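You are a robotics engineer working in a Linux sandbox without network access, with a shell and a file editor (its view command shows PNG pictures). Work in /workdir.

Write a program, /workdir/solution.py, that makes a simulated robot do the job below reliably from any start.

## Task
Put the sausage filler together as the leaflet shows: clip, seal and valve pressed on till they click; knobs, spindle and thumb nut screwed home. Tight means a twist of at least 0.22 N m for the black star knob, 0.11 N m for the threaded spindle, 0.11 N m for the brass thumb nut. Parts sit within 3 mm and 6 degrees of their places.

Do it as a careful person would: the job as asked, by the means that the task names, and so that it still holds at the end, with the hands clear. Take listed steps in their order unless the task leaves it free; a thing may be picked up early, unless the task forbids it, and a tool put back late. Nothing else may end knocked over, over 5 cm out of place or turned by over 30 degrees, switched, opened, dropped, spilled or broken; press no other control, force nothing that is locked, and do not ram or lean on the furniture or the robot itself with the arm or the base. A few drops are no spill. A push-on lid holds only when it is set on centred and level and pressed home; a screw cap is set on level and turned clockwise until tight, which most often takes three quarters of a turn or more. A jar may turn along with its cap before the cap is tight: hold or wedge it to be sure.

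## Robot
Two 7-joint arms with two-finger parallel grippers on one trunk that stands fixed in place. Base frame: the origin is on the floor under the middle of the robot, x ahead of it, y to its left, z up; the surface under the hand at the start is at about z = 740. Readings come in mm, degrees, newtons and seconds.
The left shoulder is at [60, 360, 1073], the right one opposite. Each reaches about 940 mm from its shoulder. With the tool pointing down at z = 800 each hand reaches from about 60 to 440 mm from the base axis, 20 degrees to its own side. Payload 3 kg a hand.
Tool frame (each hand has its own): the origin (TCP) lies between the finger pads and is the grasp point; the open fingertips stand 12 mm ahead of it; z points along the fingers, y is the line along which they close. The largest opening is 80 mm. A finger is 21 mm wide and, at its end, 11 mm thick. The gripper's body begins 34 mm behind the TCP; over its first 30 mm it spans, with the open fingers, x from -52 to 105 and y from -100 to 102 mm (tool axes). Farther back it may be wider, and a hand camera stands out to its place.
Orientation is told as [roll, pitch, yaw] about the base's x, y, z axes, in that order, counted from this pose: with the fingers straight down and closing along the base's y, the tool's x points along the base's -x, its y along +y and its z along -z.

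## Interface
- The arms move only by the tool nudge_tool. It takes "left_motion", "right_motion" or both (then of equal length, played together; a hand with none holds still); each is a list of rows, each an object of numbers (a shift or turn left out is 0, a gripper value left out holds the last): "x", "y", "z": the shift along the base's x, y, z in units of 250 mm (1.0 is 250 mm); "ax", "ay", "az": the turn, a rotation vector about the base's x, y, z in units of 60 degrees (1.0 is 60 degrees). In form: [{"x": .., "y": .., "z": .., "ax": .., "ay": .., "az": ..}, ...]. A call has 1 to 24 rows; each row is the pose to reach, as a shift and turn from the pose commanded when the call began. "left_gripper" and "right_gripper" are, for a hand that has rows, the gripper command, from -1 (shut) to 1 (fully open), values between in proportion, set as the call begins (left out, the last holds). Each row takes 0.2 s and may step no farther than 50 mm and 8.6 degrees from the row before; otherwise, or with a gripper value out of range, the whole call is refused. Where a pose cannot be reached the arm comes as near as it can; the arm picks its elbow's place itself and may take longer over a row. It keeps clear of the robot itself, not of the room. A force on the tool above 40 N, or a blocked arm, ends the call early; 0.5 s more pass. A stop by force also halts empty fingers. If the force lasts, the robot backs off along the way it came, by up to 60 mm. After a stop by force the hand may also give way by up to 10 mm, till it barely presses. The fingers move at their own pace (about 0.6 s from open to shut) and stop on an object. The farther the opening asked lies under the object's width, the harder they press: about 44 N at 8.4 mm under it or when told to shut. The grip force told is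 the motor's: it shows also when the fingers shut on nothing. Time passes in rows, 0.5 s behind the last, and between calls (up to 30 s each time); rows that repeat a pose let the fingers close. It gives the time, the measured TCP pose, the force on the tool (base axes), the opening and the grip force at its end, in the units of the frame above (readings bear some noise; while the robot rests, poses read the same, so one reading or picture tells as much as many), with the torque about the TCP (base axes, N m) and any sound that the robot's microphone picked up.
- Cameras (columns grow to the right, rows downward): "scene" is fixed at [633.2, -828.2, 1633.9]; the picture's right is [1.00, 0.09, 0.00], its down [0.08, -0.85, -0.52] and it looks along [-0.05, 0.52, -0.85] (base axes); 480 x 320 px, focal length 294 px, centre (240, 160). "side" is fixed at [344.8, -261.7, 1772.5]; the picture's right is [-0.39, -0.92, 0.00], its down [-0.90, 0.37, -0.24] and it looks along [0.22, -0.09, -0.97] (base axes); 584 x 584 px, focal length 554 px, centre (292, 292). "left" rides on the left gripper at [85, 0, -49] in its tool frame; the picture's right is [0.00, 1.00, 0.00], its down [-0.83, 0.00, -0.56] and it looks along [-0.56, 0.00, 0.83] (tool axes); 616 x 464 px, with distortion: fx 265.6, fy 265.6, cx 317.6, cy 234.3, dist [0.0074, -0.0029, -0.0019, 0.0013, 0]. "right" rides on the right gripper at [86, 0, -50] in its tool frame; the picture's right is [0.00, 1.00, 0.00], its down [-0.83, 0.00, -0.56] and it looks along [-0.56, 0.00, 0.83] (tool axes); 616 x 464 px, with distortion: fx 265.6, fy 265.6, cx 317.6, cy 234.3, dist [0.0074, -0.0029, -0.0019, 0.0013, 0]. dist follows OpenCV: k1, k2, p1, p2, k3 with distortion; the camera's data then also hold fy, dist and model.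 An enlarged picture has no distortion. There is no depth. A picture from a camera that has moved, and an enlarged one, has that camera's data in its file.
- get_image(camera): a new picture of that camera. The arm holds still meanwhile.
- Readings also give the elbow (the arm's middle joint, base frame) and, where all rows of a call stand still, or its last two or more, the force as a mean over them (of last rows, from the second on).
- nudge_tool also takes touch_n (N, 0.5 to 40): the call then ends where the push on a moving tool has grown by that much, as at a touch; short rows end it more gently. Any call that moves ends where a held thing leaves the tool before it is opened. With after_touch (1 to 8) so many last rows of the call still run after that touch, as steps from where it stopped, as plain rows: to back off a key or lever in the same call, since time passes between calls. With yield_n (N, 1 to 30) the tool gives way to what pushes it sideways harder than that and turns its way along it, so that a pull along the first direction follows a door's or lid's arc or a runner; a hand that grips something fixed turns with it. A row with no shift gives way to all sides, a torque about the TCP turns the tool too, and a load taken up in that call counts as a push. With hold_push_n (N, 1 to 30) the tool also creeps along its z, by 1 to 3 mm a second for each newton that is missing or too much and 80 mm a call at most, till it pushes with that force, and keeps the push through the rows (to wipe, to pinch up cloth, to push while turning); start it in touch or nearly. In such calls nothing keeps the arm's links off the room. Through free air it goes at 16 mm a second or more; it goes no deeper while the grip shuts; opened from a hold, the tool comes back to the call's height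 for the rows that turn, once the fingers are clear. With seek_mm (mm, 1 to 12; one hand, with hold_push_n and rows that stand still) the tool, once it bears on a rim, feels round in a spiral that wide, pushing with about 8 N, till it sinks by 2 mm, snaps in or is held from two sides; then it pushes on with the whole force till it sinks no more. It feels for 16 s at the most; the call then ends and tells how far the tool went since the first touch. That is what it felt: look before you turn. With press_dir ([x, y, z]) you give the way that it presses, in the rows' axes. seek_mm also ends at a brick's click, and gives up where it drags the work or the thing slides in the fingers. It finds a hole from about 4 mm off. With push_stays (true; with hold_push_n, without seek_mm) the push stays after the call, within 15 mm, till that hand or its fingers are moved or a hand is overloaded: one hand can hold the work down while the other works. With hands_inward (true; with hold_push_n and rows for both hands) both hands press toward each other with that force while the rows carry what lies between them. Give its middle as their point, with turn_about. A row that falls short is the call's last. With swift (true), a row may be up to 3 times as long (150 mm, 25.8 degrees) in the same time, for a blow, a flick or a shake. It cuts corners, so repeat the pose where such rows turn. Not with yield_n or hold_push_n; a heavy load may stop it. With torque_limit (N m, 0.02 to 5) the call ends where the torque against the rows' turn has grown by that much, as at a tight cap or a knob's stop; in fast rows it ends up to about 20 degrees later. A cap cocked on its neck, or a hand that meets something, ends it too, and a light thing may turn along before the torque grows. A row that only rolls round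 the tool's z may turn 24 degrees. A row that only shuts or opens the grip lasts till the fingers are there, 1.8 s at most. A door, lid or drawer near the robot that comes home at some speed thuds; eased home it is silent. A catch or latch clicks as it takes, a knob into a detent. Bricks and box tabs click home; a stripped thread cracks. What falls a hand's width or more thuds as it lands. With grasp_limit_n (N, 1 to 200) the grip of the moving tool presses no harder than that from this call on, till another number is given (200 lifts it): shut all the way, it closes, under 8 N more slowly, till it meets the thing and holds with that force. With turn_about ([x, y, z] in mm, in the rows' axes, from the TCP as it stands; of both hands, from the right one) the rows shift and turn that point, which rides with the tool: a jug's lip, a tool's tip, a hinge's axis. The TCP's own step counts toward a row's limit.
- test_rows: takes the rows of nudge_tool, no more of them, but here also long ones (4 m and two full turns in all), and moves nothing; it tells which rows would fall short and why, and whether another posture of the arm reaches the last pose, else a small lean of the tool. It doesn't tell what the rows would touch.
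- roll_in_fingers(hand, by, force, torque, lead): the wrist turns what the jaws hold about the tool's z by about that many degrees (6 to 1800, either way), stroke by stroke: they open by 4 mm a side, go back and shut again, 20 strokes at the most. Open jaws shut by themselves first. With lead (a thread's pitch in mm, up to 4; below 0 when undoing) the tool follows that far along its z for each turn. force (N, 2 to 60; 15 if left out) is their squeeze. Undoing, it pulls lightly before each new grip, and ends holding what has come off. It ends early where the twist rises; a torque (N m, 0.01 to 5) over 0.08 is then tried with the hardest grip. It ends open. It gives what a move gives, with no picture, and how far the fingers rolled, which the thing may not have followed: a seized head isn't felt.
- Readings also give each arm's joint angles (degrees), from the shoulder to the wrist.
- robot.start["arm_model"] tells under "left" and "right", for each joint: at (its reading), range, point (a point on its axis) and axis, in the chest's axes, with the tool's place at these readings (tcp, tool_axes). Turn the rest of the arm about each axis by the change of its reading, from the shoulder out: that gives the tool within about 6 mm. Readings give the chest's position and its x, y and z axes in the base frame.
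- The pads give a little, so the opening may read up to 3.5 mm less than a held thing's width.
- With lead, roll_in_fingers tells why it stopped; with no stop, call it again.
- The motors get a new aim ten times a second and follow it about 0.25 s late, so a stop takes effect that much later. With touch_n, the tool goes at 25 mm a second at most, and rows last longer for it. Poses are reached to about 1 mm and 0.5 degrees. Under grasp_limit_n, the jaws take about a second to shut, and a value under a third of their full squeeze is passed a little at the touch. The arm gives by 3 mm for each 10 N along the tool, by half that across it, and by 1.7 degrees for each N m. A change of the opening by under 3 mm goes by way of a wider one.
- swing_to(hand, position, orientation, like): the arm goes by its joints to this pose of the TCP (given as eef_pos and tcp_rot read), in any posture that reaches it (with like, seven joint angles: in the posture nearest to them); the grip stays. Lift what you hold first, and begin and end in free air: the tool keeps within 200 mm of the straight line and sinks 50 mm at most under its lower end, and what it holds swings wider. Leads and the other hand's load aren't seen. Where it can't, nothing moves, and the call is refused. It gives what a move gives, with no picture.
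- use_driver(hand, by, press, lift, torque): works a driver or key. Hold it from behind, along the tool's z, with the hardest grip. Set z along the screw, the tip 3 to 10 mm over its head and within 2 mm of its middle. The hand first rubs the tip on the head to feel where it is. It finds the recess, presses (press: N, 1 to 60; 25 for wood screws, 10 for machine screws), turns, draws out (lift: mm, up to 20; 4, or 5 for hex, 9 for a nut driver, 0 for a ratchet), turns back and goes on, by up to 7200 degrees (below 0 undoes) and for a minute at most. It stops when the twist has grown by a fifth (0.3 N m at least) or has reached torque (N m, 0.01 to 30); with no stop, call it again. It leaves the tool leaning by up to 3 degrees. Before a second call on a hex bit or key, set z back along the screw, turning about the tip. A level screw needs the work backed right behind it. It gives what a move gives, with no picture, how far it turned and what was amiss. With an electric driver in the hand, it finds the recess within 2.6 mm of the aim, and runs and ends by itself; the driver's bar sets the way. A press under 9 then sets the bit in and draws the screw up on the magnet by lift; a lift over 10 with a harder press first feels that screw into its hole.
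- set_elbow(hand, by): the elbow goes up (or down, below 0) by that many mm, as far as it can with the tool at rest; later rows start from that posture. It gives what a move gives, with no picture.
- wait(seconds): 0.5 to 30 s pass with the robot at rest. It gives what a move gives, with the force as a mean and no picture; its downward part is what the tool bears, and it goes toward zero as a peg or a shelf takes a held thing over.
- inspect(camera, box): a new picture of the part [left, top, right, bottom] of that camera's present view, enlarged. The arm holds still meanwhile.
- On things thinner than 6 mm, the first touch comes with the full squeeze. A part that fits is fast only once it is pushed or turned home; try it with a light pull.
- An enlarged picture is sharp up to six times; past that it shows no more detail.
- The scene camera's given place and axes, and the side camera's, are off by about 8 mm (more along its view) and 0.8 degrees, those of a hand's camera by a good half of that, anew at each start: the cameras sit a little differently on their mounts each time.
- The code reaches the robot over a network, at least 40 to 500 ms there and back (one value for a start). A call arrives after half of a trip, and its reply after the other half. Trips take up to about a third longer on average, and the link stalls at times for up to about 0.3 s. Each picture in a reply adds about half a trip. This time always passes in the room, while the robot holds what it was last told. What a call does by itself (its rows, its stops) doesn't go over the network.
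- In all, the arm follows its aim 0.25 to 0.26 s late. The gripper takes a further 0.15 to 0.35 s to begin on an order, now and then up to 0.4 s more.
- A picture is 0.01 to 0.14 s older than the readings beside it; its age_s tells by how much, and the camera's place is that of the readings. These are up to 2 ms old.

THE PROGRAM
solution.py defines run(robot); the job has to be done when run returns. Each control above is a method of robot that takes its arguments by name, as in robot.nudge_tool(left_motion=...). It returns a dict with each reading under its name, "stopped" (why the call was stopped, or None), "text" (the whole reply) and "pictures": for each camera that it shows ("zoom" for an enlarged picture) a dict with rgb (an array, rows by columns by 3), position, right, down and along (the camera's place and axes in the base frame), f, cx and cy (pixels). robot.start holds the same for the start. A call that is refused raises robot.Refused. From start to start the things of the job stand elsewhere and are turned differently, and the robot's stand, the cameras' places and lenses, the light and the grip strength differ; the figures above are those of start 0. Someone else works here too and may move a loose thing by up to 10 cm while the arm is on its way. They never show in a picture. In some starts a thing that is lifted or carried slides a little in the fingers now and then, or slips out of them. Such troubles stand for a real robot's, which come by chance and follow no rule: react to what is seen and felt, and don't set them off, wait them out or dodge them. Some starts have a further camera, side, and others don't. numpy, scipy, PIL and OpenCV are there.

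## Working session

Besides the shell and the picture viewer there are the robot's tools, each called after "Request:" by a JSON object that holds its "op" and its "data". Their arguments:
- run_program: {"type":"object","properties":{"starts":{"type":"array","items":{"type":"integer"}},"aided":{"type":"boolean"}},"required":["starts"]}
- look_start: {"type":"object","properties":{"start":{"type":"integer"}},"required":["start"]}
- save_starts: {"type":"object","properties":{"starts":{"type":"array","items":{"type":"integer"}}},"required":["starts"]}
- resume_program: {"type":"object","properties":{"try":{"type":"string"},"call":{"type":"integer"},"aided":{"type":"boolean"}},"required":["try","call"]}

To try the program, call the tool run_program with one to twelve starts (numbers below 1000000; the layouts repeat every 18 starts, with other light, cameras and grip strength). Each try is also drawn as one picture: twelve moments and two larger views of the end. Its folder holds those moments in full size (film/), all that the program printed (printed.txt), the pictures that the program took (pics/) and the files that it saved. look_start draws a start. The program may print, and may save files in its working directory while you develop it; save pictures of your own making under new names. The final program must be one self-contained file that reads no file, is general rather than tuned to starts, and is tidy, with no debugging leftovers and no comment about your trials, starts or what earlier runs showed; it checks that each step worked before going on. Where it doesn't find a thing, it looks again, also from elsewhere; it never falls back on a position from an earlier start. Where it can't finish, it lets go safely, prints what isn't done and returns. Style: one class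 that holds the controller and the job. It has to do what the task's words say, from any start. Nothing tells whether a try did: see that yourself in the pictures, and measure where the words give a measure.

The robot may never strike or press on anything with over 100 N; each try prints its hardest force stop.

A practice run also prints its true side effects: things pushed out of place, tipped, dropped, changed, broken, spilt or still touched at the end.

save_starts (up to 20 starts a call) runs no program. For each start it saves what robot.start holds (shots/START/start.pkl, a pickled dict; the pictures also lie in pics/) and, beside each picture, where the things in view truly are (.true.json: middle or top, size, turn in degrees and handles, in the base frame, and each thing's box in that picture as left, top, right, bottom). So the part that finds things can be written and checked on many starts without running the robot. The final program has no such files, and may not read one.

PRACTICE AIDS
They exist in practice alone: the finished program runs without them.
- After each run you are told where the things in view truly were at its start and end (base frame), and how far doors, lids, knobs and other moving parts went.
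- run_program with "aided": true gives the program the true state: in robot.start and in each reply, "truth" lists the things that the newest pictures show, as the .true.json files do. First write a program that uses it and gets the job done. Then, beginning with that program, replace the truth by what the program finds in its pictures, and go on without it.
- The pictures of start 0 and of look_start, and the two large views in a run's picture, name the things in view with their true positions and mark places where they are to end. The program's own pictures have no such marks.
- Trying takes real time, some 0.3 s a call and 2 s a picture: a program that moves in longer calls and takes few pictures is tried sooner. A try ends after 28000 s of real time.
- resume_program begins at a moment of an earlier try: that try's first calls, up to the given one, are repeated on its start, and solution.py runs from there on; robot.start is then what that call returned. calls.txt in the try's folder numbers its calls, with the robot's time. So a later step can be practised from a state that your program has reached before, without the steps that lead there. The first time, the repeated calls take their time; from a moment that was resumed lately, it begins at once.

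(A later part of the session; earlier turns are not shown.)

```bash
cd /workdir && cp final_v7.py solution.py && d=$(ls -d runs/*_start1034 | tail -1) && grep -vE "filler base|side base" $d/log.txt | sed -n '17,200p' | sed -E 's/\[ +/[/g; s/ +/ /g; s/slid .*//' | cut -c1-190
```

```text
[36 104s] knob 2 [418.9 -492.4 740. ] err [-0.1 0.6 0. ] yaw 0.2 tilt 0.0/0
[36 104s] ===== barrel real 102s
[37 104s] pick seal right w72.6 twist -8 lean 0
[42 123s] #1 measure seal [519.1 -166.8 740. ] q0.89 err [1.1 -0.8 0.5] yaw 0.0 tilt 0.0/0 
[51 135s] #2 load1 seal [518.7 -166.6 772.1] q0.85 err [-0.3 -0.7 -0.4] yaw 0.0 tilt 1.0/0 
[51 135s] set down [400. -75. 740.]
[54 138s] #3 load1 seal [400.1 -75. 765. ] q0.84 err [-1.9 -1. -0.5] yaw 0.0 tilt 0.2/1 
[56 142s] [401.5 -75.5 756.2] w 73.2 F [-0.4 -0.1 0.8] {'touch_n': 5} stopped in row 7 TOUCH
[59 145s] #4 measure seal [401.6 -75.2 740. ] q0.91 err [0.6 -1.2 0.5] yaw 0.0 tilt 0.0/0 
[59 145s] pivot 1.0 [532.2 -345.5] -168
[75 169s] #6 measure base [528.1 -345.7 740. ] q0.85 err [0.2 0.9 0. ] yaw 0.1 tilt 0.0/0 
[79 175s] #7 study barrel [670.3 -128. 740. ] q0.85 err [-0.5 1. -0. ] yaw 0.1 tilt 0.0/0 
[80 175s] pick barrel right w3.6 twist -70 lean 0
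[85 183s] #8 measure barrel [670.6 -129.8 740. ] q0.92 err [-0.3 -0.8 -0. ] yaw 0.1 tilt 0.0/0 
[90 191s] #9 load1 barrel [669.3 -129.5 771.7] q0.92 err [-0.1 -0.9 0.8] yaw -0.6 tilt 0.4/1 
[103 214s] #12 load2 barrel [528.4 -345.8 789.1] q0.86 err [-0. 0. 0.1] yaw -0.3 tilt 0.0/0 
[107 234s] [519.4 -308.4 852.2] w 3.6 F [0.9 -0.1 -4.9] {'touch_n': 3} stopped in row 18 TOUCH
[107 234s] push True [0. 0. 1.2]
[113 237s] #15 review barrel [528.5 -346.9 760. ] q0.86 err [-0. -1.1 -0. ] yaw -0.6 tilt 0.0/0 off 0.3
[121 253s] #16 study barrel [528.5 -346.9 760. ] q0.87 err [-0.1 -1.1 -0. ] yaw -0.4 tilt 0.0/0 
[121 253s] ===== nozzle real 242s
[122 253s] pick nozzle right w19.3 twist 42 lean 5
[127 268s] #17 measure nozzle [351.1 -278.9 756.7] q0.95 err [1. 1.2 -0.7] yaw -0.1 tilt 96.8/97 
[136 280s] #18 load1 nozzle [351.2 -279.9 788. ] q0.88 err [-0. 0.2 0. ] yaw -0.3 tilt 95.9/97 
[136 280s] set down [677.8 -147.8 757.4]
[140 287s] #19 load1 nozzle [677.2 -146.8 782. ] q0.91 err [-0.7 -0.6 0.2] yaw 0.7 tilt 95.6/97 
[142 291s] [644.8 -154. 756. ] w 19.4 F [0.4 0.4 0.7] {'touch_n': 5} stopped in row 8 TOUCH
[145 294s] #20 measure nozzle [678.6 -148.1 757.4] q0.84 err [0.7 -0.8 0. ] yaw -0.4 tilt 96.8/97 
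[146 294s] pick nozzle right w19.3 twist -56 lean 14
[151 301s] #21 measure nozzle [677.1 -147.6 757.4] q0.88 err [-0.8 -0.4 0. ] yaw -0.3 tilt 96.8/97 
[159 311s] #22 load1 nozzle [676.9 -148.4 788.7] q0.99 err [-1.1 -0.1 -0.1] yaw 0.5 tilt 95.8/97 
[169 321s] test_rows [253.7 697.7 1130.7] w 79.9 F [0.2 0.1 -0.3] {} left hand would fall short: row 2, 3 (row 2: the arm would meet the other arm; short by 40.0 mm and 6.0 degrees; another 
[174 335s] #25 load2 nozzle [509.4 -252.8 782.3] q0.86 err [-0.4 1.1 0.8] yaw 19.8 tilt 91.0/91 
[176 340s] [504.2 -227.9 785.3] w 19.4 F [-0.7 -0.9 0.9] {'touch_n': 3} stopped in row 9 TOUCH
[178 348s] [508.2 -247.4 786.1] w 19.4 F [0.4 -0.5 0.8] {'touch_n': 4} stopped in row 9 TOUCH
[179 350s] [508.2 -247.8 786.3] w 19.4 F [1.2 0.5 0.6] {'touch_n': 6} stopped in row 6 TOUCH
[180 352s] [508. -248.8 786.4] w 19.4 F [-0.4 0.2 0.2] {'touch_n': 9} stopped in row 7 TOUCH
[181 354s] [507.8 -248.8 786.2] w 19.4 F [-0.7 -0.6 0.2] {'touch_n': 7} stopped in row 6 TOUCH
[182 356s] [507.6 -249. 786.5] w 19.4 F [0. 1.3 0.4] {'touch_n': 10.5} stopped in row 8 TOUCH
[182 356s] push True [0.3 0.4 0.7]
[188 360s] #28 review nozzle [515.3 -281.3 782. ] q0.93 err [-0.4 1.6 1. ] yaw -12.4 tilt 90.0/91 off 0.6
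[190 372s] ===== clip real 343s
[191 372s] pick clip right w17.5 twist 62 lean 0
[196 391s] #29 measure clip [477.5 -467.7 740. ] q0.89 err [0.5 1.3 0. ] yaw 0.2 tilt 0.0/0 
[203 400s] #30 load1 clip [477.6 -469. 771.8] q0.93 err [0.5 0.6 -0.2] yaw 0.2 tilt 1.3/0 
[203 400s] set down [500. -525. 740.]
[206 404s] #31 load1 clip [500.2 -525.7 764.7] q0.95 err [0.2 0.4 -0.3] yaw -0.2 tilt 0.2/1 
[208 408s] [500.2 -524.9 781.6] w 17.6 F [0.6 -0.6 1. ] {'touch_n': 5} stopped in row 7 TOUCH
[211 411s] #32 measure clip [499.7 -524.3 740. ] q0.99 err [0.7 0.7 0. ] yaw 0.6 tilt 0.0/0 
[212 411s] pick clip right w37.4 twist -75 lean 33
[217 421s] #33 measure clip [499.7 -525.3 740. ] q0.99 err [0.7 -0.3 0. ] yaw 0.3 tilt 0.0/0 
[226 432s] #34 load1 clip [498.1 -523.1 767.3] q0.85 err [-0.6 -1.1 -4.8] yaw 0.3 tilt 5.6/0 
[236 453s] [653.2 -31.8 1133. ] w 79.9 F [-0.3 1. -0.3] {'left_gripper': 1.0} left hand out of reach, approached as far as the arm can: row 1 (row 1: joint 1 at its end (1 is at the shoulder
[237 455s] [659.6 -34.9 1099.6] w 79.9 F [0.5 -0.4 0.2] {} left hand out of reach, approached as far as the arm can: row 3 (row 3: joint 1 at its end (1 is at the shoulder); short by 6.0 mm 
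[239 455s] #37 load2 clip [515. -280.4 807.2] q0.79 err [0.3 0.4 -3.8] yaw -0.3 tilt 3.0/6 
[244 473s] [516.4 -283.2 809.6] w 37.7 F [-0.3 0.5 0.7] {'touch_n': 3} heard: snap | stopped in row 12 TOUCH
[244 473s] push True clicked [-0.2 -0.1 -4.1]
[247 478s] [661.4 -33.4 1102.6] w 79.9 F [-0.2 0.4 0. ] {} left hand out of reach, approached as far as the arm can: row 1 (row 1: joint 1 at its end (1 is at the shoulder); short by 14.0 mm
[249 485s] ===== piston real 445s
[254 494s] #38 study piston [591. 3.5 740. ] q0.94 err [1. -0.5 0. ] yaw -0.1 tilt 0.0/0 
[255 494s] pick piston right w20.6 twist -122 lean 0
[260 502s] #39 measure piston [590.2 3.7 740. ] q0.92 err [0.2 -0.3 0. ] yaw -0.1 tilt 0.0/0 
[265 510s] #40 load1 piston [589.4 3.5 772.2] q0.93 err [-0.7 1.5 0.2] yaw -0.0 tilt 0.1/0 
[279 532s] #43 load2 piston [528.5 -348. 867. ] q0.79 err [-0.7 1.1 1. ] yaw 0.5 tilt 0.5/0 
[284 550s] [528.7 -347.8 865. ] w 21.2 F [0. -1. 0.6] {'touch_n': 3} stopped in row 5 TOUCH
[284 550s] push True [-0.4 0.2 1.2]
[290 554s] #46 review piston [528.1 -347.4 830. ] q0.99 err [0.1 0.6 0. ] yaw 0.6 tilt 0.0/0 off 1.2
[296 568s] #47 study piston [528.1 -347.4 830. ] q0.94 err [0.1 0.6 0. ] yaw 0.8 tilt 0.0/0 
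[296 568s] real 518.0916359424591 cpu 130.311043889
```

```bash
cd /workdir && cmp solution.py final_v7.py && echo same && wc solution.py && python -c "import ast;ast.parse(open('solution.py').read());print('ok')" && ls
```

```text
same
  2284  14470 121010 solution.py
ok
__pycache__
a.txt
b.txt
build.sh
cases.pkl
chk.py
corr.pkl
data.py
dev.py
devlib.py
dims.py
dl.sh
dry.py
dump.py
e1.py
e10.py
e2.py
e3.py
e4.py
e5.py
e6.py
e7.py
e8.py
e9.py
ed.py
exp.py
feats.pkl
final_v7.py
h.png
handov.py
job.py
last.sh
lay.py
lay0.pkl
lay1.pkl
lay10.pkl
lay11.pkl
lay12.pkl
lay13.pkl
lay14.pkl
lay15.pkl
lay16.pkl
lay17.pkl
lay2.pkl
lay3.pkl
lay4.pkl
lay5.pkl
lay6.pkl
lay7.pkl
lay8.pkl
lay9.pkl
lg.sh
lying.pkl
m.png
m1.png
m2.png
m3.png
m4.png
map.py
mk.py
mk2.py
mont.py
ov
p1.py
p2.py
p3.py
p4.py
pics
q1.py
q2.py
q3.py
rep.py
runs
sec.sh
shots
sol_drop.py
sol_flip.py
sol_flip2.py
sol_full.py
sol_part.py
sol_prop.py
sol_shove.py
sol_survey.py
sol_topple.py
solution.py
sq.sh
src
src_v1
src_v2
src_v3
src_v4
src_v5
src_v6
src_v7
start0
t1.py
t10.py
t11.py
t12.py
t13.py
t14.py
t15.py
t16.py
t17.py
t18.py
t19.py
t2.py
t20.py
t21.py
t22.py
t23.py
t24.py
t25.py
t26.py
t27.py
t28.py
t29.py
t3.py
t4.py
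t5.py
t6.py
t7.py
t8.py
t9.py
t_base.py
t_cal.py
t_cal2.py
t_grip.py
t_he.py
t_pad.py
t_rep.py
tl.sh
tune.py
vis.py
vw.py
```

Request:
{"op": "run_program", "data": {"starts": [1046,1047,1048,1049,1050,1051,1052,1053,1054,1055,1056,1057]}}

```text
start 1046: the program ran to its end; ended at 1643 s after 881 calls; force stops 0; side effects: none; picture: runs/050_start1046/film.png
truly, at the start (base frame, mm): green filler base middle [768.0, -214.0, 819.0], turned 6.0 degrees; filled steel barrel middle [547.0, 134.0, 790.0], turned 124.0 degrees; white nozzle middle [509.0, -75.0, 754.0], turned 60.0 degrees; white piston middle [788.0, 48.0, 760.0], turned 144.0 degrees; green bridge bar middle [615.0, -445.0, 747.0], turned -104.0 degrees; crank middle [512.0, -293.0, 762.0], turned -104.0 degrees; red nozzle clip middle [600.0, -208.0, 764.0], turned -31.0 degrees; orange seal ring middle [618.0, -38.0, 744.0], turned -31.0 degrees; blue air valve middle [816.0, -390.0, 781.0], turned -100.0 degrees; black star knob middle [641.0, -592.0, 753.0], turned 145.0 degrees; black star knob middle [709.0, -394.0, 753.0], turned 158.0 degrees; threaded spindle middle [867.0, -399.0, 803.0], turned -100.0 degrees; brass thumb nut middle [810.0, -496.0, 751.0], turned -141.0 degrees; three-armed crown middle [553.0, 285.0, 749.0], turned -90.0 degrees
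truly, at the end (base frame, mm): green filler base middle [758.0, -213.0, 819.0], turned -26.0 degrees; filled steel barrel middle [750.0, -232.0, 810.0], turned -27.0 degrees; white nozzle middle [712.0, -305.0, 781.0], turned 134.0 degrees; white piston middle [756.0, -220.0, 850.0], turned -89.0 degrees; green bridge bar middle [755.0, -219.0, 881.0], turned -26.0 degrees; crank middle [784.0, -233.0, 988.0], turned -27.0 degrees; red nozzle clip middle [725.0, -279.0, 792.0], turned -27.0 degrees; orange seal ring middle [756.0, -220.0, 841.0], turned -29.0 degrees; blue air valve middle [756.0, -243.0, 852.0], turned -118.0 degrees; black star knob middle [688.0, -186.0, 901.0], turned -111.0 degrees; black star knob middle [823.0, -251.0, 901.0], turned -111.0 degrees; threaded spindle middle [755.0, -219.0, 929.0], turned 63.0 degrees; brass thumb nut middle [755.0, -219.0, 989.0], turned -70.0 degrees; blue dripping dish middle [140.0, -673.0, 754.0], turned -180.0 degrees; rotisserie middle [-10.0, -838.0, 807.0], turned -180.0 degrees
Trying again, since the piston has slid too far in the fingers.
Trying again, since the piston slipped out of the fingers.
Trying again, since the knob 2 slipped out of the fingers.
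The filler is put together.

start 1047: the program ran to its end; ended at 1364 s after 722 calls; force stops 0; side effects: none; picture: runs/050_start1047/film.png
truly, at the start (base frame, mm): green filler base middle [671.0, 47.0, 819.0], turned -104.0 degrees; filled steel barrel middle [516.0, -242.0, 790.0], turned 128.0 degrees; white nozzle middle [397.0, -234.0, 754.0], turned 90.0 degrees; white piston middle [422.0, 152.0, 760.0], turned -160.0 degrees; green bridge bar middle [449.0, -462.0, 747.0], turned 174.0 degrees; crank middle [673.0, -483.0, 762.0], turned 168.0 degrees; red nozzle clip middle [499.0, -353.0, 764.0], turned 170.0 degrees; orange seal ring middle [467.0, 37.0, 744.0], turned 48.0 degrees; blue air valve middle [592.0, -394.0, 781.0], turned -103.0 degrees; black star knob middle [477.0, -121.0, 753.0], turned 94.0 degrees; black star knob middle [628.0, -315.0, 753.0], turned -177.0 degrees; threaded spindle middle [643.0, -405.0, 803.0], turned -103.0 degrees; brass thumb nut middle [664.0, -238.0, 751.0], turned -7.0 degrees; spindle block middle [621.0, -400.0, 757.0], turned -103.0 degrees; black crown knob middle [548.0, 315.0, 753.0], turned -90.0 degrees; sausage filler leaflet middle [905.0, -199.0, 873.0], turned -82.0 degrees
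truly, at the end (base frame, mm): green filler base middle [672.0, 47.0, 819.0], turned -105.0 degrees; filled steel barrel middle [655.0, 51.0, 810.0], turned -103.0 degrees; white nozzle middle [575.0, 69.0, 781.0], turned -89.0 degrees; white piston middle [668.0, 48.0, 850.0], turned -165.0 degrees; green bridge bar middle [666.0, 49.0, 881.0], turned -105.0 degrees; crank middle [658.0, 18.0, 988.0], turned -105.0 degrees; red nozzle clip middle [603.0, 63.0, 792.0], turned -103.0 degrees; orange seal ring middle [668.0, 48.0, 841.0], turned 63.0 degrees; blue air valve middle [646.0, 42.0, 852.0], turned 135.0 degrees; black star knob middle [685.0, 121.0, 901.0], turned 171.0 degrees; black star knob middle [647.0, -25.0, 901.0], turned 54.0 degrees; threaded spindle middle [666.0, 49.0, 929.0], turned 165.0 degrees; brass thumb nut middle [666.0, 49.0, 989.0], turned -60.0 degrees; carrot round middle [445.0, 725.0, 761.0], turned -53.0 degrees; squash round middle [445.0, 650.0, 761.0], turned -90.0 degrees; steel skewer middle [428.0, 495.0, 823.0], turned -90.0 degrees
The filler is put together.

start 1048: the program ran to its end; ended at 1731 s after 784 calls; force stops 0; side effects: none; picture: runs/050_start1048/film.png
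truly, at the start (base frame, mm): green filler base middle [655.0, -135.0, 819.0], turned -92.0 degrees; filled steel barrel middle [626.0, 86.0, 790.0], turned -161.0 degrees; white nozzle middle [480.0, -177.0, 754.0], turned 98.0 degrees; white piston middle [357.0, 84.0, 760.0], turned -1.0 degrees; green bridge bar middle [378.0, -417.0, 747.0], turned -114.0 degrees; crank middle [598.0, -562.0, 762.0], turned -27.0 degrees; red nozzle clip middle [719.0, -333.0, 764.0], turned 108.0 degrees; orange seal ring middle [460.0, 133.0, 744.0], turned 25.0 degrees; blue air valve middle [522.0, -314.0, 781.0], turned -108.0 degrees; black star knob middle [426.0, -73.0, 753.0], turned -1.0 degrees; black star knob middle [518.0, -53.0, 753.0], turned -99.0 degrees; threaded spindle middle [572.0, -330.0, 803.0], turned -108.0 degrees; brass thumb nut middle [405.0, -256.0, 751.0], turned -111.0 degrees; spindle block middle [551.0, -324.0, 757.0], turned -108.0 degrees; sausage filler leaflet middle [846.0, -69.0, 873.0], turned -90.0 degrees; black crown knob middle [498.0, 315.0, 753.0], turned -90.0 degrees
truly, at the end (base frame, mm): green filler base middle [655.0, -135.0, 819.0], turned -92.0 degrees; filled steel barrel middle [638.0, -135.0, 810.0], turned -90.0 degrees; white nozzle middle [556.0, -134.0, 781.0], turned -73.0 degrees; white piston middle [651.0, -135.0, 850.0], turned -152.0 degrees; green bridge bar middle [650.0, -135.0, 881.0], turned -92.0 degrees; crank middle [650.0, -166.0, 988.0], turned -91.0 degrees; red nozzle clip middle [585.0, -134.0, 792.0], turned 90.0 degrees; orange seal ring middle [651.0, -135.0, 841.0], turned 22.0 degrees; blue air valve middle [631.0, -145.0, 852.0], turned 149.0 degrees; black star knob middle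 [652.0, -60.0, 901.0], turned -176.0 degrees; black star knob middle [647.0, -210.0, 901.0], turned -57.0 degrees; threaded spindle middle [650.0, -135.0, 929.0], turned -1.0 degrees; brass thumb nut middle [650.0, -135.0, 989.0], turned -25.0 degrees; carrot round middle [395.0, 725.0, 761.0], turned -53.0 degrees; squash round middle [395.0, 650.0, 761.0], turned -90.0 degrees; steel skewer middle [378.0, 495.0, 823.0], turned -90.0 degrees
Trying again, since the knob 1 slipped out of the fingers.
Trying again, since the crank slipped out of the fingers.
The filler is put together.

start 1049: the program ran to its end; ended at 2071 s after 863 calls; force stops 0; side effects: none; picture: runs/050_start1049/film.png
truly, at the start (base frame, mm): green filler base middle [725.0, -126.0, 819.0], turned 84.0 degrees; filled steel barrel middle [766.0, 104.0, 790.0], turned 92.0 degrees; white nozzle middle [435.0, -149.0, 754.0], turned 88.0 degrees; white piston middle [580.0, 132.0, 760.0], turned -86.0 degrees; green bridge bar middle [714.0, -533.0, 747.0], turned -81.0 degrees; crank middle [596.0, -294.0, 762.0], turned 89.0 degrees; red nozzle clip middle [687.0, -317.0, 764.0], turned 5.0 degrees; orange seal ring middle [558.0, -15.0, 744.0], turned 16.0 degrees; blue air valve middle [747.0, -316.0, 781.0], turned -77.0 degrees; black star knob middle [520.0, -178.0, 753.0], turned -6.0 degrees; black star knob middle [475.0, -605.0, 753.0], turned -19.0 degrees; threaded spindle middle [798.0, -304.0, 803.0], turned -77.0 degrees; brass thumb nut middle [500.0, -406.0, 751.0], turned -6.0 degrees; spindle block middle [776.0, -309.0, 757.0], turned -77.0 degrees; black crown knob middle [598.0, 315.0, 753.0], turned -90.0 degrees; three-armed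 crown middle [503.0, 285.0, 749.0], turned -90.0 degrees
truly, at the end (base frame, mm): green filler base middle [679.0, -112.0, 819.0], turned 53.0 degrees; filled steel barrel middle [694.0, -122.0, 810.0], turned 54.0 degrees; white nozzle middle [760.0, -170.0, 781.0], turned 73.0 degrees; white piston middle [684.0, -115.0, 850.0], turned -6.0 degrees; green bridge bar middle [683.0, -115.0, 881.0], turned -127.0 degrees; crank middle [702.0, -89.0, 988.0], turned 52.0 degrees; red nozzle clip middle [737.0, -153.0, 792.0], turned 53.0 degrees; orange seal ring middle [684.0, -115.0, 841.0], turned 70.0 degrees; blue air valve middle [706.0, -118.0, 852.0], turned -50.0 degrees; black star knob middle [728.0, -55.0, 901.0], turned 147.0 degrees; black star knob middle [639.0, -176.0, 901.0], turned 88.0 degrees; threaded spindle middle [683.0, -115.0, 929.0], turned 143.0 degrees; brass thumb nut middle [683.0, -115.0, 989.0], turned 162.0 degrees; blue dripping dish middle [90.0, -673.0, 754.0], turned -180.0 degrees; rotisserie middle [-60.0, -838.0, 807.0], turned -180.0 degrees; steel skewer middle [478.0, 495.0, 823.0], turned -90.0 degrees
Trying again, since the clip slipped out of the fingers.
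The filler is put together.

start 1050: the program ran to its end; ended at 1680 s after 808 calls; force stops 0; side effects: none; picture: runs/050_start1050/film.png
truly, at the start (base frame, mm): green filler base middle [608.0, -280.0, 819.0], turned -18.0 degrees; filled steel barrel middle [616.0, -43.0, 790.0], turned 160.0 degrees; white nozzle middle [404.0, -184.0, 754.0], turned 81.0 degrees; white piston middle [701.0, 205.0, 760.0], turned -172.0 degrees; green bridge bar middle [661.0, -554.0, 747.0], turned -137.0 degrees; crank middle [386.0, -310.0, 762.0], turned 34.0 degrees; red nozzle clip middle [511.0, -9.0, 764.0], turned -91.0 degrees; orange seal ring middle [468.0, 151.0, 744.0], turned -160.0 degrees; blue air valve middle [568.0, -430.0, 781.0], turned -86.0 degrees; black star knob middle [513.0, -103.0, 753.0], turned -56.0 degrees; black star knob middle [400.0, -501.0, 753.0], turned -98.0 degrees; threaded spindle middle [620.0, -427.0, 803.0], turned -86.0 degrees; brass thumb nut middle [406.0, -414.0, 751.0], turned -75.0 degrees; spindle block middle [598.0, -428.0, 757.0], turned -86.0 degrees; sausage filler leaflet middle [838.0, -120.0, 873.0], turned -89.0 degrees; black crown knob middle [498.0, 315.0, 753.0], turned -90.0 degrees
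truly, at the end (base frame, mm): green filler base middle [588.0, -234.0, 819.0], turned -47.0 degrees; filled steel barrel middle [575.0, -245.0, 810.0], turned -46.0 degrees; white nozzle middle [516.0, -302.0, 781.0], turned -2.0 degrees; white piston middle [584.0, -237.0, 850.0], turned -106.0 degrees; green bridge bar middle [585.0, -238.0, 881.0], turned 132.0 degrees; crank middle [607.0, -261.0, 988.0], turned -47.0 degrees; red nozzle clip middle [537.0, -282.0, 792.0], turned -46.0 degrees; orange seal ring middle [584.0, -237.0, 841.0], turned -160.0 degrees; blue air valve middle [578.0, -259.0, 852.0], turned -150.0 degrees; black star knob middle [533.0, -182.0, 901.0], turned -13.0 degrees; black star knob middle [635.0, -293.0, 901.0], turned -80.0 degrees; threaded spindle middle [585.0, -238.0, 929.0], turned 43.0 degrees; brass thumb nut middle [585.0, -238.0, 989.0], turned 8.0 degrees; carrot round middle [395.0, 725.0, 761.0], turned -53.0 degrees; squash round middle [395.0, 650.0, 761.0], turned -90.0 degrees; steel skewer middle [378.0, 495.0, 823.0], turned -90.0 degrees
Trying again, since the filler is not where it was.
The filler is put together.

start 1051: the program ran to its end; ended at 1570 s after 783 calls; force stops 0; side effects: none; picture: runs/050_start1051/film.png
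truly, at the start (base frame, mm): green filler base middle [675.0, -225.0, 819.0], turned -90.0 degrees; filled steel barrel middle [703.0, 25.0, 790.0], turned 4.0 degrees; white nozzle middle [421.0, -156.0, 754.0], turned 110.0 degrees; white piston middle [502.0, 88.0, 760.0], turned 149.0 degrees; green bridge bar middle [492.0, -372.0, 747.0], turned -74.0 degrees; crank middle [604.0, -63.0, 762.0], turned -106.0 degrees; red nozzle clip middle [524.0, -220.0, 764.0], turned -41.0 degrees; orange seal ring middle [460.0, -27.0, 744.0], turned -10.0 degrees; blue air valve middle [644.0, -441.0, 781.0], turned -104.0 degrees; black star knob middle [399.0, -507.0, 753.0], turned 161.0 degrees; black star knob middle [570.0, -328.0, 753.0], turned -69.0 degrees; threaded spindle middle [694.0, -454.0, 803.0], turned -104.0 degrees; brass thumb nut middle [394.0, -309.0, 751.0], turned -32.0 degrees; spindle block middle [673.0, -448.0, 757.0], turned -104.0 degrees; sausage filler leaflet middle [898.0, -226.0, 873.0], turned -89.0 degrees; black crown knob middle [548.0, 265.0, 753.0], turned -90.0 degrees
truly, at the end (base frame, mm): green filler base middle [674.0, -225.0, 819.0], turned -90.0 degrees; filled steel barrel middle [656.0, -225.0, 810.0], turned -89.0 degrees; white nozzle middle [574.0, -226.0, 781.0], turned 73.0 degrees; white piston middle [670.0, -224.0, 850.0], turned -150.0 degrees; green bridge bar middle [668.0, -225.0, 881.0], turned -89.0 degrees; crank middle [670.0, -257.0, 988.0], turned -89.0 degrees; red nozzle clip middle [603.0, -226.0, 792.0], turned 91.0 degrees; orange seal ring middle [670.0, -224.0, 841.0], turned -71.0 degrees; blue air valve middle [650.0, -236.0, 852.0], turned 164.0 degrees; black star knob middle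 [668.0, -150.0, 901.0], turned -54.0 degrees; black star knob middle [670.0, -300.0, 901.0], turned 65.0 degrees; threaded spindle middle [668.0, -225.0, 929.0], turned 2.0 degrees; brass thumb nut middle [668.0, -225.0, 989.0], turned 55.0 degrees; blue dripping dish middle [40.0, -723.0, 754.0], turned -180.0 degrees
Trying again, since the clip is not where it was.
The filler is put together.

start 1052: the program ran to its end; ended at 1537 s after 820 calls; force stops 0; side effects: none; picture: runs/050_start1052/film.png
truly, at the start (base frame, mm): green filler base middle [532.0, -328.0, 819.0], turned 176.0 degrees; filled steel barrel middle [671.0, -116.0, 790.0], turned 179.0 degrees; white nozzle middle [355.0, -307.0, 754.0], turned 100.0 degrees; white piston middle [590.0, 4.0, 760.0], turned 123.0 degrees; green bridge bar middle [474.0, -644.0, 747.0], turned -179.0 degrees; crank middle [627.0, -505.0, 762.0], turned 94.0 degrees; red nozzle clip middle [478.0, -468.0, 764.0], turned 92.0 degrees; orange seal ring middle [518.0, -166.0, 744.0], turned 2.0 degrees; blue air valve middle [616.0, -592.0, 781.0], turned -98.0 degrees; black star knob middle [555.0, -778.0, 753.0], turned -93.0 degrees; black star knob middle [420.0, -493.0, 753.0], turned -11.0 degrees; threaded spindle middle [667.0, -600.0, 803.0], turned -98.0 degrees; brass thumb nut middle [428.0, -593.0, 751.0], turned 46.0 degrees; black crown knob middle [498.0, 115.0, 753.0], turned -90.0 degrees; three-armed crown middle [403.0, 85.0, 749.0], turned -90.0 degrees; steel skewer middle [378.0, 205.0, 823.0], turned -90.0 degrees
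truly, at the end (base frame, mm): green filler base middle [530.0, -352.0, 819.0], turned -169.0 degrees; filled steel barrel middle [527.0, -334.0, 810.0], turned -168.0 degrees; white nozzle middle [510.0, -253.0, 781.0], turned -121.0 degrees; white piston middle [529.0, -346.0, 850.0], turned 132.0 degrees; green bridge bar middle [529.0, -347.0, 881.0], turned -169.0 degrees; crank middle [498.0, -354.0, 988.0], turned -168.0 degrees; red nozzle clip middle [516.0, -282.0, 792.0], turned -168.0 degrees; orange seal ring middle [529.0, -346.0, 841.0], turned -47.0 degrees; blue air valve middle [514.0, -329.0, 852.0], turned 89.0 degrees; black star knob middle [455.0, -361.0, 901.0], turned -12.0 degrees; black star knob middle [603.0, -332.0, 901.0], turned 49.0 degrees; threaded spindle middle [529.0, -347.0, 929.0], turned 102.0 degrees; brass thumb nut middle [529.0, -347.0, 989.0], turned -172.0 degrees; carrot round middle [395.0, 525.0, 761.0], turned -53.0 degrees
The filler is put together.

start 1053: the program ran to its end; ended at 1828 s after 833 calls; force stops 0; side effects: none; picture: runs/050_start1053/film.png
truly, at the start (base frame, mm): green filler base middle [762.0, -162.0, 819.0], turned -92.0 degrees; filled steel barrel middle [830.0, 97.0, 790.0], turned 14.0 degrees; white nozzle middle [510.0, -240.0, 754.0], turned 98.0 degrees; white piston middle [597.0, 164.0, 760.0], turned -94.0 degrees; green bridge bar middle [719.0, -347.0, 747.0], turned 172.0 degrees; crank middle [581.0, -431.0, 762.0], turned 159.0 degrees; red nozzle clip middle [702.0, -3.0, 764.0], turned 50.0 degrees; orange seal ring middle [614.0, -212.0, 744.0], turned 103.0 degrees; blue air valve middle [720.0, -461.0, 781.0], turned -91.0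 degrees; black star knob middle [500.0, -340.0, 753.0], turned 178.0 degrees; black star knob middle [670.0, -530.0, 753.0], turned 74.0 degrees; threaded spindle middle [772.0, -462.0, 803.0], turned -91.0 degrees; brass thumb nut middle [581.0, -515.0, 751.0], turned -112.0 degrees; black crown knob middle [648.0, 315.0, 753.0], turned -90.0 degrees; three-armed crown middle [553.0, 285.0, 749.0], turned -90.0 degrees; steel skewer middle [528.0, 405.0, 823.0], turned -90.0 degrees
truly, at the end (base frame, mm): green filler base middle [761.0, -161.0, 819.0], turned -92.0 degrees; filled steel barrel middle [744.0, -160.0, 810.0], turned -92.0 degrees; white nozzle middle [662.0, -158.0, 781.0], turned -10.0 degrees; white piston middle [756.0, -161.0, 850.0], turned -153.0 degrees; green bridge bar middle [755.0, -161.0, 881.0], turned -92.0 degrees; crank middle [756.0, -193.0, 988.0], turned -90.0 degrees; red nozzle clip middle [691.0, -159.0, 792.0], turned 88.0 degrees; orange seal ring middle [756.0, -161.0, 841.0], turned 99.0 degrees; blue air valve middle [736.0, -171.0, 852.0], turned 161.0 degrees; black star knob middle [753.0, -236.0, 901.0], turned 3.0 degrees; black star knob middle [758.0, -86.0, 901.0], turned -177.0 degrees; threaded spindle middle [755.0, -161.0, 929.0], turned 0.0 degrees; brass thumb nut middle [755.0, -161.0, 990.0], turned -40.0 degrees; blue dripping dish middle [140.0, -673.0, 754.0], turned -180.0 degrees; rotisserie middle [-10.0, -838.0, 807.0], turned -180.0 degrees
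Trying again, since the barrel is not where it was.
Trying again, since the barrel is not where it was.
Trying again, since the barrel is not where it was.
Trying again, since the barrel is not where it was.
Trying again, since the barrel is not where it was.
The filler is put together.

start 1054: the program ran to its end; ended at 1469 s after 759 calls; force stops 0; side effects: none; picture: runs/050_start1054/film.png
truly, at the start (base frame, mm): green filler base middle [581.0, -138.0, 819.0], turned -3.0 degrees; filled steel barrel middle [619.0, -3.0, 790.0], turned 70.0 degrees; white nozzle middle [342.0, -226.0, 754.0], turned 81.0 degrees; white piston middle [479.0, 136.0, 760.0], turned 173.0 degrees; green bridge bar middle [609.0, -537.0, 747.0], turned 161.0 degrees; crank middle [411.0, -399.0, 762.0], turned 35.0 degrees; red nozzle clip middle [533.0, -252.0, 764.0], turned 31.0 degrees; orange seal ring middle [339.0, 9.0, 744.0], turned 157.0 degrees; blue air valve middle [615.0, -390.0, 781.0], turned -120.0 degrees; black star knob middle [347.0, -586.0, 753.0], turned 131.0 degrees; black star knob middle [411.0, -189.0, 753.0], turned -24.0 degrees; threaded spindle middle [660.0, -416.0, 803.0], turned -120.0 degrees; brass thumb nut middle [453.0, -242.0, 751.0], turned -8.0 degrees; spindle block middle [641.0, -405.0, 757.0], turned -120.0 degrees; black crown knob middle [448.0, 265.0, 753.0], turned -90.0 degrees; three-armed crown middle [353.0, 235.0, 749.0], turned -90.0 degrees
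truly, at the end (base frame, mm): green filler base middle [581.0, -138.0, 819.0], turned -3.0 degrees; filled steel barrel middle [582.0, -156.0, 810.0], turned -3.0 degrees; white nozzle middle [578.0, -238.0, 781.0], turned 12.0 degrees; white piston middle [582.0, -143.0, 850.0], turned -63.0 degrees; green bridge bar middle [581.0, -144.0, 881.0], turned 177.0 degrees; crank middle [613.0, -145.0, 988.0], turned -2.0 degrees; red nozzle clip middle [579.0, -209.0, 792.0], turned -3.0 degrees; orange seal ring middle [582.0, -143.0, 841.0], turned 154.0 degrees; blue air valve middle [592.0, -164.0, 852.0], turned -106.0 degrees; black star knob middle [506.0, -140.0, 901.0], turned -146.0 degrees; black star knob middle [656.0, -147.0, 901.0], turned 94.0 degrees; threaded spindle middle [581.0, -144.0, 929.0], turned -2.0 degrees; brass thumb nut middle [581.0, -144.0, 989.0], turned 117.0 degrees
The filler is put together.

start 1055: the program ran to its end; ended at 1988 s after 929 calls; force stops 0; side effects: none; picture: runs/050_start1055/film.png
truly, at the start (base frame, mm): green filler base middle [606.0, -230.0, 819.0], turned -2.0 degrees; filled steel barrel middle [651.0, 127.0, 790.0], turned 110.0 degrees; white nozzle middle [334.0, -132.0, 754.0], turned 89.0 degrees; white piston middle [559.0, -25.0, 760.0], turned -84.0 degrees; green bridge bar middle [640.0, -609.0, 747.0], turned 86.0 degrees; crank middle [426.0, -280.0, 762.0], turned 7.0 degrees; red nozzle clip middle [403.0, -216.0, 764.0], turned -139.0 degrees; orange seal ring middle [521.0, 98.0, 744.0], turned -81.0 degrees; blue air valve middle [685.0, -438.0, 781.0], turned -96.0 degrees; black star knob middle [641.0, -361.0, 753.0], turned -7.0 degrees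; black star knob middle [427.0, -49.0, 753.0], turned -2.0 degrees; threaded spindle middle [737.0, -443.0, 803.0], turned -96.0 degrees; brass thumb nut middle [487.0, -123.0, 751.0], turned 67.0 degrees; sausage filler leaflet middle [879.0, -171.0, 873.0], turned -89.0 degrees; black crown knob middle [498.0, 315.0, 753.0], turned -90.0 degrees; three-armed crown middle [403.0, 285.0, 749.0], turned -90.0 degrees
truly, at the end (base frame, mm): green filler base middle [606.0, -231.0, 819.0], turned -2.0 degrees; filled steel barrel middle [606.0, -248.0, 810.0], turned -3.0 degrees; white nozzle middle [601.0, -329.0, 781.0], turned 163.0 degrees; white piston middle [607.0, -235.0, 850.0], turned -62.0 degrees; green bridge bar middle [605.0, -236.0, 881.0], turned 178.0 degrees; crank middle [637.0, -237.0, 988.0], turned -2.0 degrees; red nozzle clip middle [603.0, -301.0, 792.0], turned -3.0 degrees; orange seal ring middle [607.0, -235.0, 841.0], turned -101.0 degrees; blue air valve middle [618.0, -255.0, 852.0], turned -121.0 degrees; black star knob middle [681.0, -239.0, 901.0], turned 106.0 degrees; black star knob middle [531.0, -233.0, 901.0], turned 41.0 degrees; threaded spindle middle [605.0, -236.0, 929.0], turned 88.0 degrees; brass thumb nut middle [605.0, -236.0, 989.0], turned -95.0 degrees; carrot round middle [395.0, 725.0, 761.0], turned -53.0 degrees; squash round middle [395.0, 650.0, 761.0], turned -90.0 degrees; steel skewer middle [378.0, 495.0, 823.0], turned -90.0 degrees
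Trying again, since the seal slipped out of the fingers.
Trying again, since the bridge slipped out of the fingers.
Trying again, since not in sight where it was: block.
The filler is put together.

start 1056: the program ran to its end; ended at 1897 s after 917 calls; force stops 0; side effects: none; picture: runs/050_start1056/film.png
truly, at the start (base frame, mm): green filler base middle [595.0, -169.0, 819.0], turned -98.0 degrees; filled steel barrel middle [490.0, 100.0, 790.0], turned -31.0 degrees; white nozzle middle [350.0, -89.0, 754.0], turned 85.0 degrees; white piston middle [334.0, 91.0, 760.0], turned -109.0 degrees; green bridge bar middle [399.0, -251.0, 747.0], turned -80.0 degrees; crank middle [408.0, -530.0, 762.0], turned -130.0 degrees; red nozzle clip middle [294.0, -275.0, 764.0], turned -32.0 degrees; orange seal ring middle [458.0, -86.0, 744.0], turned 165.0 degrees; blue air valve middle [457.0, -403.0, 781.0], turned -102.0 degrees; black star knob middle [276.0, -38.0, 753.0], turned -174.0 degrees; black star knob middle [626.0, -401.0, 753.0], turned -43.0 degrees; threaded spindle middle [508.0, -414.0, 803.0], turned -102.0 degrees; brass thumb nut middle [473.0, -200.0, 751.0], turned 58.0 degrees; spindle block middle [486.0, -409.0, 757.0], turned -102.0 degrees; sausage filler leaflet middle [801.0, -222.0, 873.0], turned -86.0 degrees; black crown knob middle [448.0, 315.0, 753.0], turned -90.0 degrees
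truly, at the end (base frame, mm): green filler base middle [595.0, -169.0, 819.0], turned -98.0 degrees; filled steel barrel middle [577.0, -166.0, 810.0], turned -97.0 degrees; white nozzle middle [496.0, -156.0, 781.0], turned 68.0 degrees; white piston middle [591.0, -167.0, 850.0], turned -159.0 degrees; green bridge bar middle [589.0, -169.0, 881.0], turned -98.0 degrees; crank middle [582.0, -200.0, 988.0], turned -105.0 degrees; red nozzle clip middle [524.0, -160.0, 792.0], turned 82.0 degrees; orange seal ring middle [591.0, -167.0, 841.0], turned 174.0 degrees; blue air valve middle [569.0, -175.0, 852.0], turned 157.0 degrees; black star knob middle [600.0, -94.0, 901.0], turned -62.0 degrees; black star knob middle [579.0, -242.0, 901.0], turned 57.0 degrees; threaded spindle middle [589.0, -169.0, 929.0], turned -15.0 degrees; brass thumb nut middle [589.0, -169.0, 989.0], turned 116.0 degrees
Trying again, since the bridge slipped out of the fingers.
Trying again, since the nut slipped out of the fingers.
Trying again, since the nut slipped out of the fingers.
The filler is put together.

start 1057: the program ran to its end; ended at 1539 s after 717 calls; force stops 0; side effects: none; picture: runs/050_start1057/film.png
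truly, at the start (base frame, mm): green filler base middle [727.0, -133.0, 819.0], turned -114.0 degrees; filled steel barrel middle [706.0, 52.0, 790.0], turned -85.0 degrees; white nozzle middle [526.0, -112.0, 754.0], turned 87.0 degrees; white piston middle [475.0, 131.0, 760.0], turned -67.0 degrees; green bridge bar middle [643.0, -539.0, 747.0], turned -4.0 degrees; crank middle [508.0, -445.0, 762.0], turned -130.0 degrees; red nozzle clip middle [503.0, -337.0, 764.0], turned -42.0 degrees; orange seal ring middle [539.0, 11.0, 744.0], turned -60.0 degrees; blue air valve middle [708.0, -435.0, 781.0], turned -76.0 degrees; black star knob middle [792.0, -327.0, 753.0], turned 38.0 degrees; black star knob middle [647.0, -297.0, 753.0], turned -26.0 degrees; threaded spindle middle [758.0, -422.0, 803.0], turned -76.0 degrees; brass thumb nut middle [582.0, -169.0, 751.0], turned -3.0 degrees; three-armed crown middle [503.0, 285.0, 749.0], turned -90.0 degrees; black crown knob middle [598.0, 315.0, 753.0], turned -90.0 degrees; spindle block middle [737.0, -427.0, 757.0], turned -76.0 degrees
truly, at the end (base frame, mm): green filler base middle [727.0, -133.0, 819.0], turned -114.0 degrees; filled steel barrel middle [711.0, -127.0, 810.0], turned -113.0 degrees; white nozzle middle [636.0, -95.0, 781.0], turned 52.0 degrees; white piston middle [722.0, -132.0, 850.0], turned -174.0 degrees; green bridge bar middle [723.0, -131.0, 881.0], turned 66.0 degrees; crank middle [710.0, -160.0, 988.0], turned -115.0 degrees; red nozzle clip middle [662.0, -106.0, 792.0], turned 67.0 degrees; orange seal ring middle [722.0, -132.0, 841.0], turned 6.0 degrees; blue air valve middle [700.0, -134.0, 852.0], turned 142.0 degrees; black star knob middle [692.0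, -200.0, 901.0], turned 42.0 degrees; black star knob middle [752.0, -62.0, 901.0], turned 40.0 degrees; threaded spindle middle [723.0, -131.0, 929.0], turned 155.0 degrees; brass thumb nut middle [723.0, -131.0, 989.0], turned 15.0 degrees; blue dripping dish middle [90.0, -673.0, 754.0], turned -180.0 degrees; rotisserie middle [-60.0, -838.0, 807.0], turned -180.0 degrees; carrot round middle [495.0, 724.0, 761.0], turned -53.0 degrees
The filler is put together.
```

```bash
cd /workdir && cat chk.py && ls runs/050_start1046 && cat runs/050_start1046/printed.txt
```

```text
import numpy as np
# true end middles copied from the reply: base, barrel, nozzle, piston, bridge, crank, clip, seal, valve, knob, knob, spindle, nut  (x,y,z,turn)
R={1034:"530,-352,819,-169 528,-334,810,-169 512,-254,781,-4 531,-348,850,131 529,-347,881,11 498,-354,988,-169 517,-282,792,-168 531,-348,841,-28 516,-330,852,86 455,-361,901,41 603,-333,901,45 529,-347,929,101 529,-347,989,-154",
1035:"761,-162,819,-93 744,-161,810,-92 662,-157,781,74 757,-162,850,-152 756,-162,881,87 755,-194,988,-92 691,-159,792,88 757,-162,841,103 737,-173,852,162 752,-236,901,-5 760,-87,901,-174 756,-162,929,-2 756,-162,989,-62",
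1036:"581,-138,819,-3 581,-157,810,-4 576,-238,781,162 582,-143,850,-65 582,-144,881,177 614,-145,988,-2 578,-210,792,-4 582,-143,841,155 592,-164,852,-111 506,-140,901,-149 656,-147,901,92 582,-144,929,88 582,-144,989,128",
1037:"606,-230,819,-2 606,-248,810,-2 603,-330,781,17 607,-235,850,-60 605,-235,881,-2 637,-236,988,-2 604,-301,792,-2 607,-235,841,-80 618,-255,852,-105 681,-238,901,88 531,-234,901,154 605,-235,929,89 605,-235,989,-92",
1038:"595,-169,819,-98 578,-166,810,-98 497,-154,781,-69 591,-168,850,-159 589,-168,881,-98 585,-199,988,-99 525,-158,792,81 591,-168,841,170 570,-176,852,159 600,-94,901,-63 579,-243,901,53 589,-168,929,-9 589,-168,989,124",
1039:"727,-133,819,-113 711,-126,810,-112 634,-96,781,47 723,-131,850,-174 723,-131,881,67 726,-162,988,-84 661,-106,792,69 723,-131,841,7 700,-133,852,141 692,-199,901,160 752,-62,901,44 723,-131,929,6 723,-131,989,-8",
1040:"642,-121,819,42 654,-134,810,42 709,-195,781,154 645,-125,850,-19 646,-125,881,-138 669,-103,988,42 689,-173,792,-138 645,-125,841,138 666,-132,852,-77 590,-176,901,80 701,-75,901,76 646,-125,929,42 646,-125,989,-64",
1041:"679,-177,819,2 680,-195,810,3 685,-277,781,29 679,-182,850,-57 680,-182,881,-178 711,-180,988,4 683,-248,792,3 679,-182,841,-49 692,-201,852,-102 605,-186,901,-143 754,-180,901,-81 680,-182,929,-176 680,-182,989,151",
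1042:"725,-230,819,38 736,-244,810,37 785,-310,781,53 728,-234,850,-23 728,-234,881,-142 754,-216,988,35 768,-287,792,-143 728,-234,841,151 749,-243,852,-97 787,-188,901,-112 669,-281,901,74 728,-234,929,125 728,-234,989,-5",
1043:"732,-250,819,-115 716,-243,810,-113 641,-210,781,-107 728,-248,850,-175 727,-247,881,-115 714,-276,988,-115 667,-222,792,66 728,-248,841,-153 705,-250,852,139 758,-179,901,36 695,-316,901,37 727,-247,929,155 727,-247,989,-94",
1044:"661,-266,819,73 678,-271,810,73 757,-294,781,87 666,-267,850,12 665,-266,881,-107 635,-258,988,163 729,-286,792,73 666,-267,841,86 688,-262,852,-64 645,-339,901,-74 687,-195,901,-139 665,-266,929,-17 665,-266,989,83",
1045:"653,-188,819,-91 636,-188,810,-91 554,-186,781,81 650,-188,850,-152 648,-187,881,89 648,-219,988,-91 583,-187,792,-92 650,-188,841,-156 630,-198,852,162 646,-263,901,179 649,-113,901,-55 648,-187,929,-1 648,-187,989,-123"}
names="barrel nozzle piston bridge crank clip seal valve knobA knobB spindle nut".split()
rel=[];turn=[]
for k,s in R.items():
    a=np.array([[float(v) for v in p.split(',')] for p in s.split()]); t=np.radians(a[0,3])
    d=(a[1:,:2]-a[0,:2])@np.array([[np.cos(t),-np.sin(t)],[np.sin(t),np.cos(t)]])
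    if d[8,0]>d[9,0]: d[[8,9]]=d[[9,8]]
    d[4]=(np.linalg.norm(d[4]-d[10]),0)
    rel.append(np.c_[d,a[1:,2]]); w=lambda x,m:(x+m/2)%m-m/2
    turn.append([w(a[1,3]-a[0,3],360),w(a[3,3]-a[1,3]+60,360),w(a[4,3]-a[0,3],180),w(a[5,3]-a[11,3],90),w(a[6,3]-a[1,3],180)])
rel=np.array(rel); m=np.median(rel,0)
for i,n in enumerate(names): print(n.ljust(8),np.round(m[i],1),'worst off',round(np.linalg.norm(rel[:,i]-m[i],axis=1).max(),1))
print('worst turn barrel,piston,bridge,crank,clip',abs(np.array(turn)).max(0))
calls.txt
film
film.png
pics
printed.txt
solution.py
Trying again, since the piston has slid too far in the fingers.
Trying again, since the piston slipped out of the fingers.
Trying again, since the knob 2 slipped out of the fingers.
The filler is put together.
```

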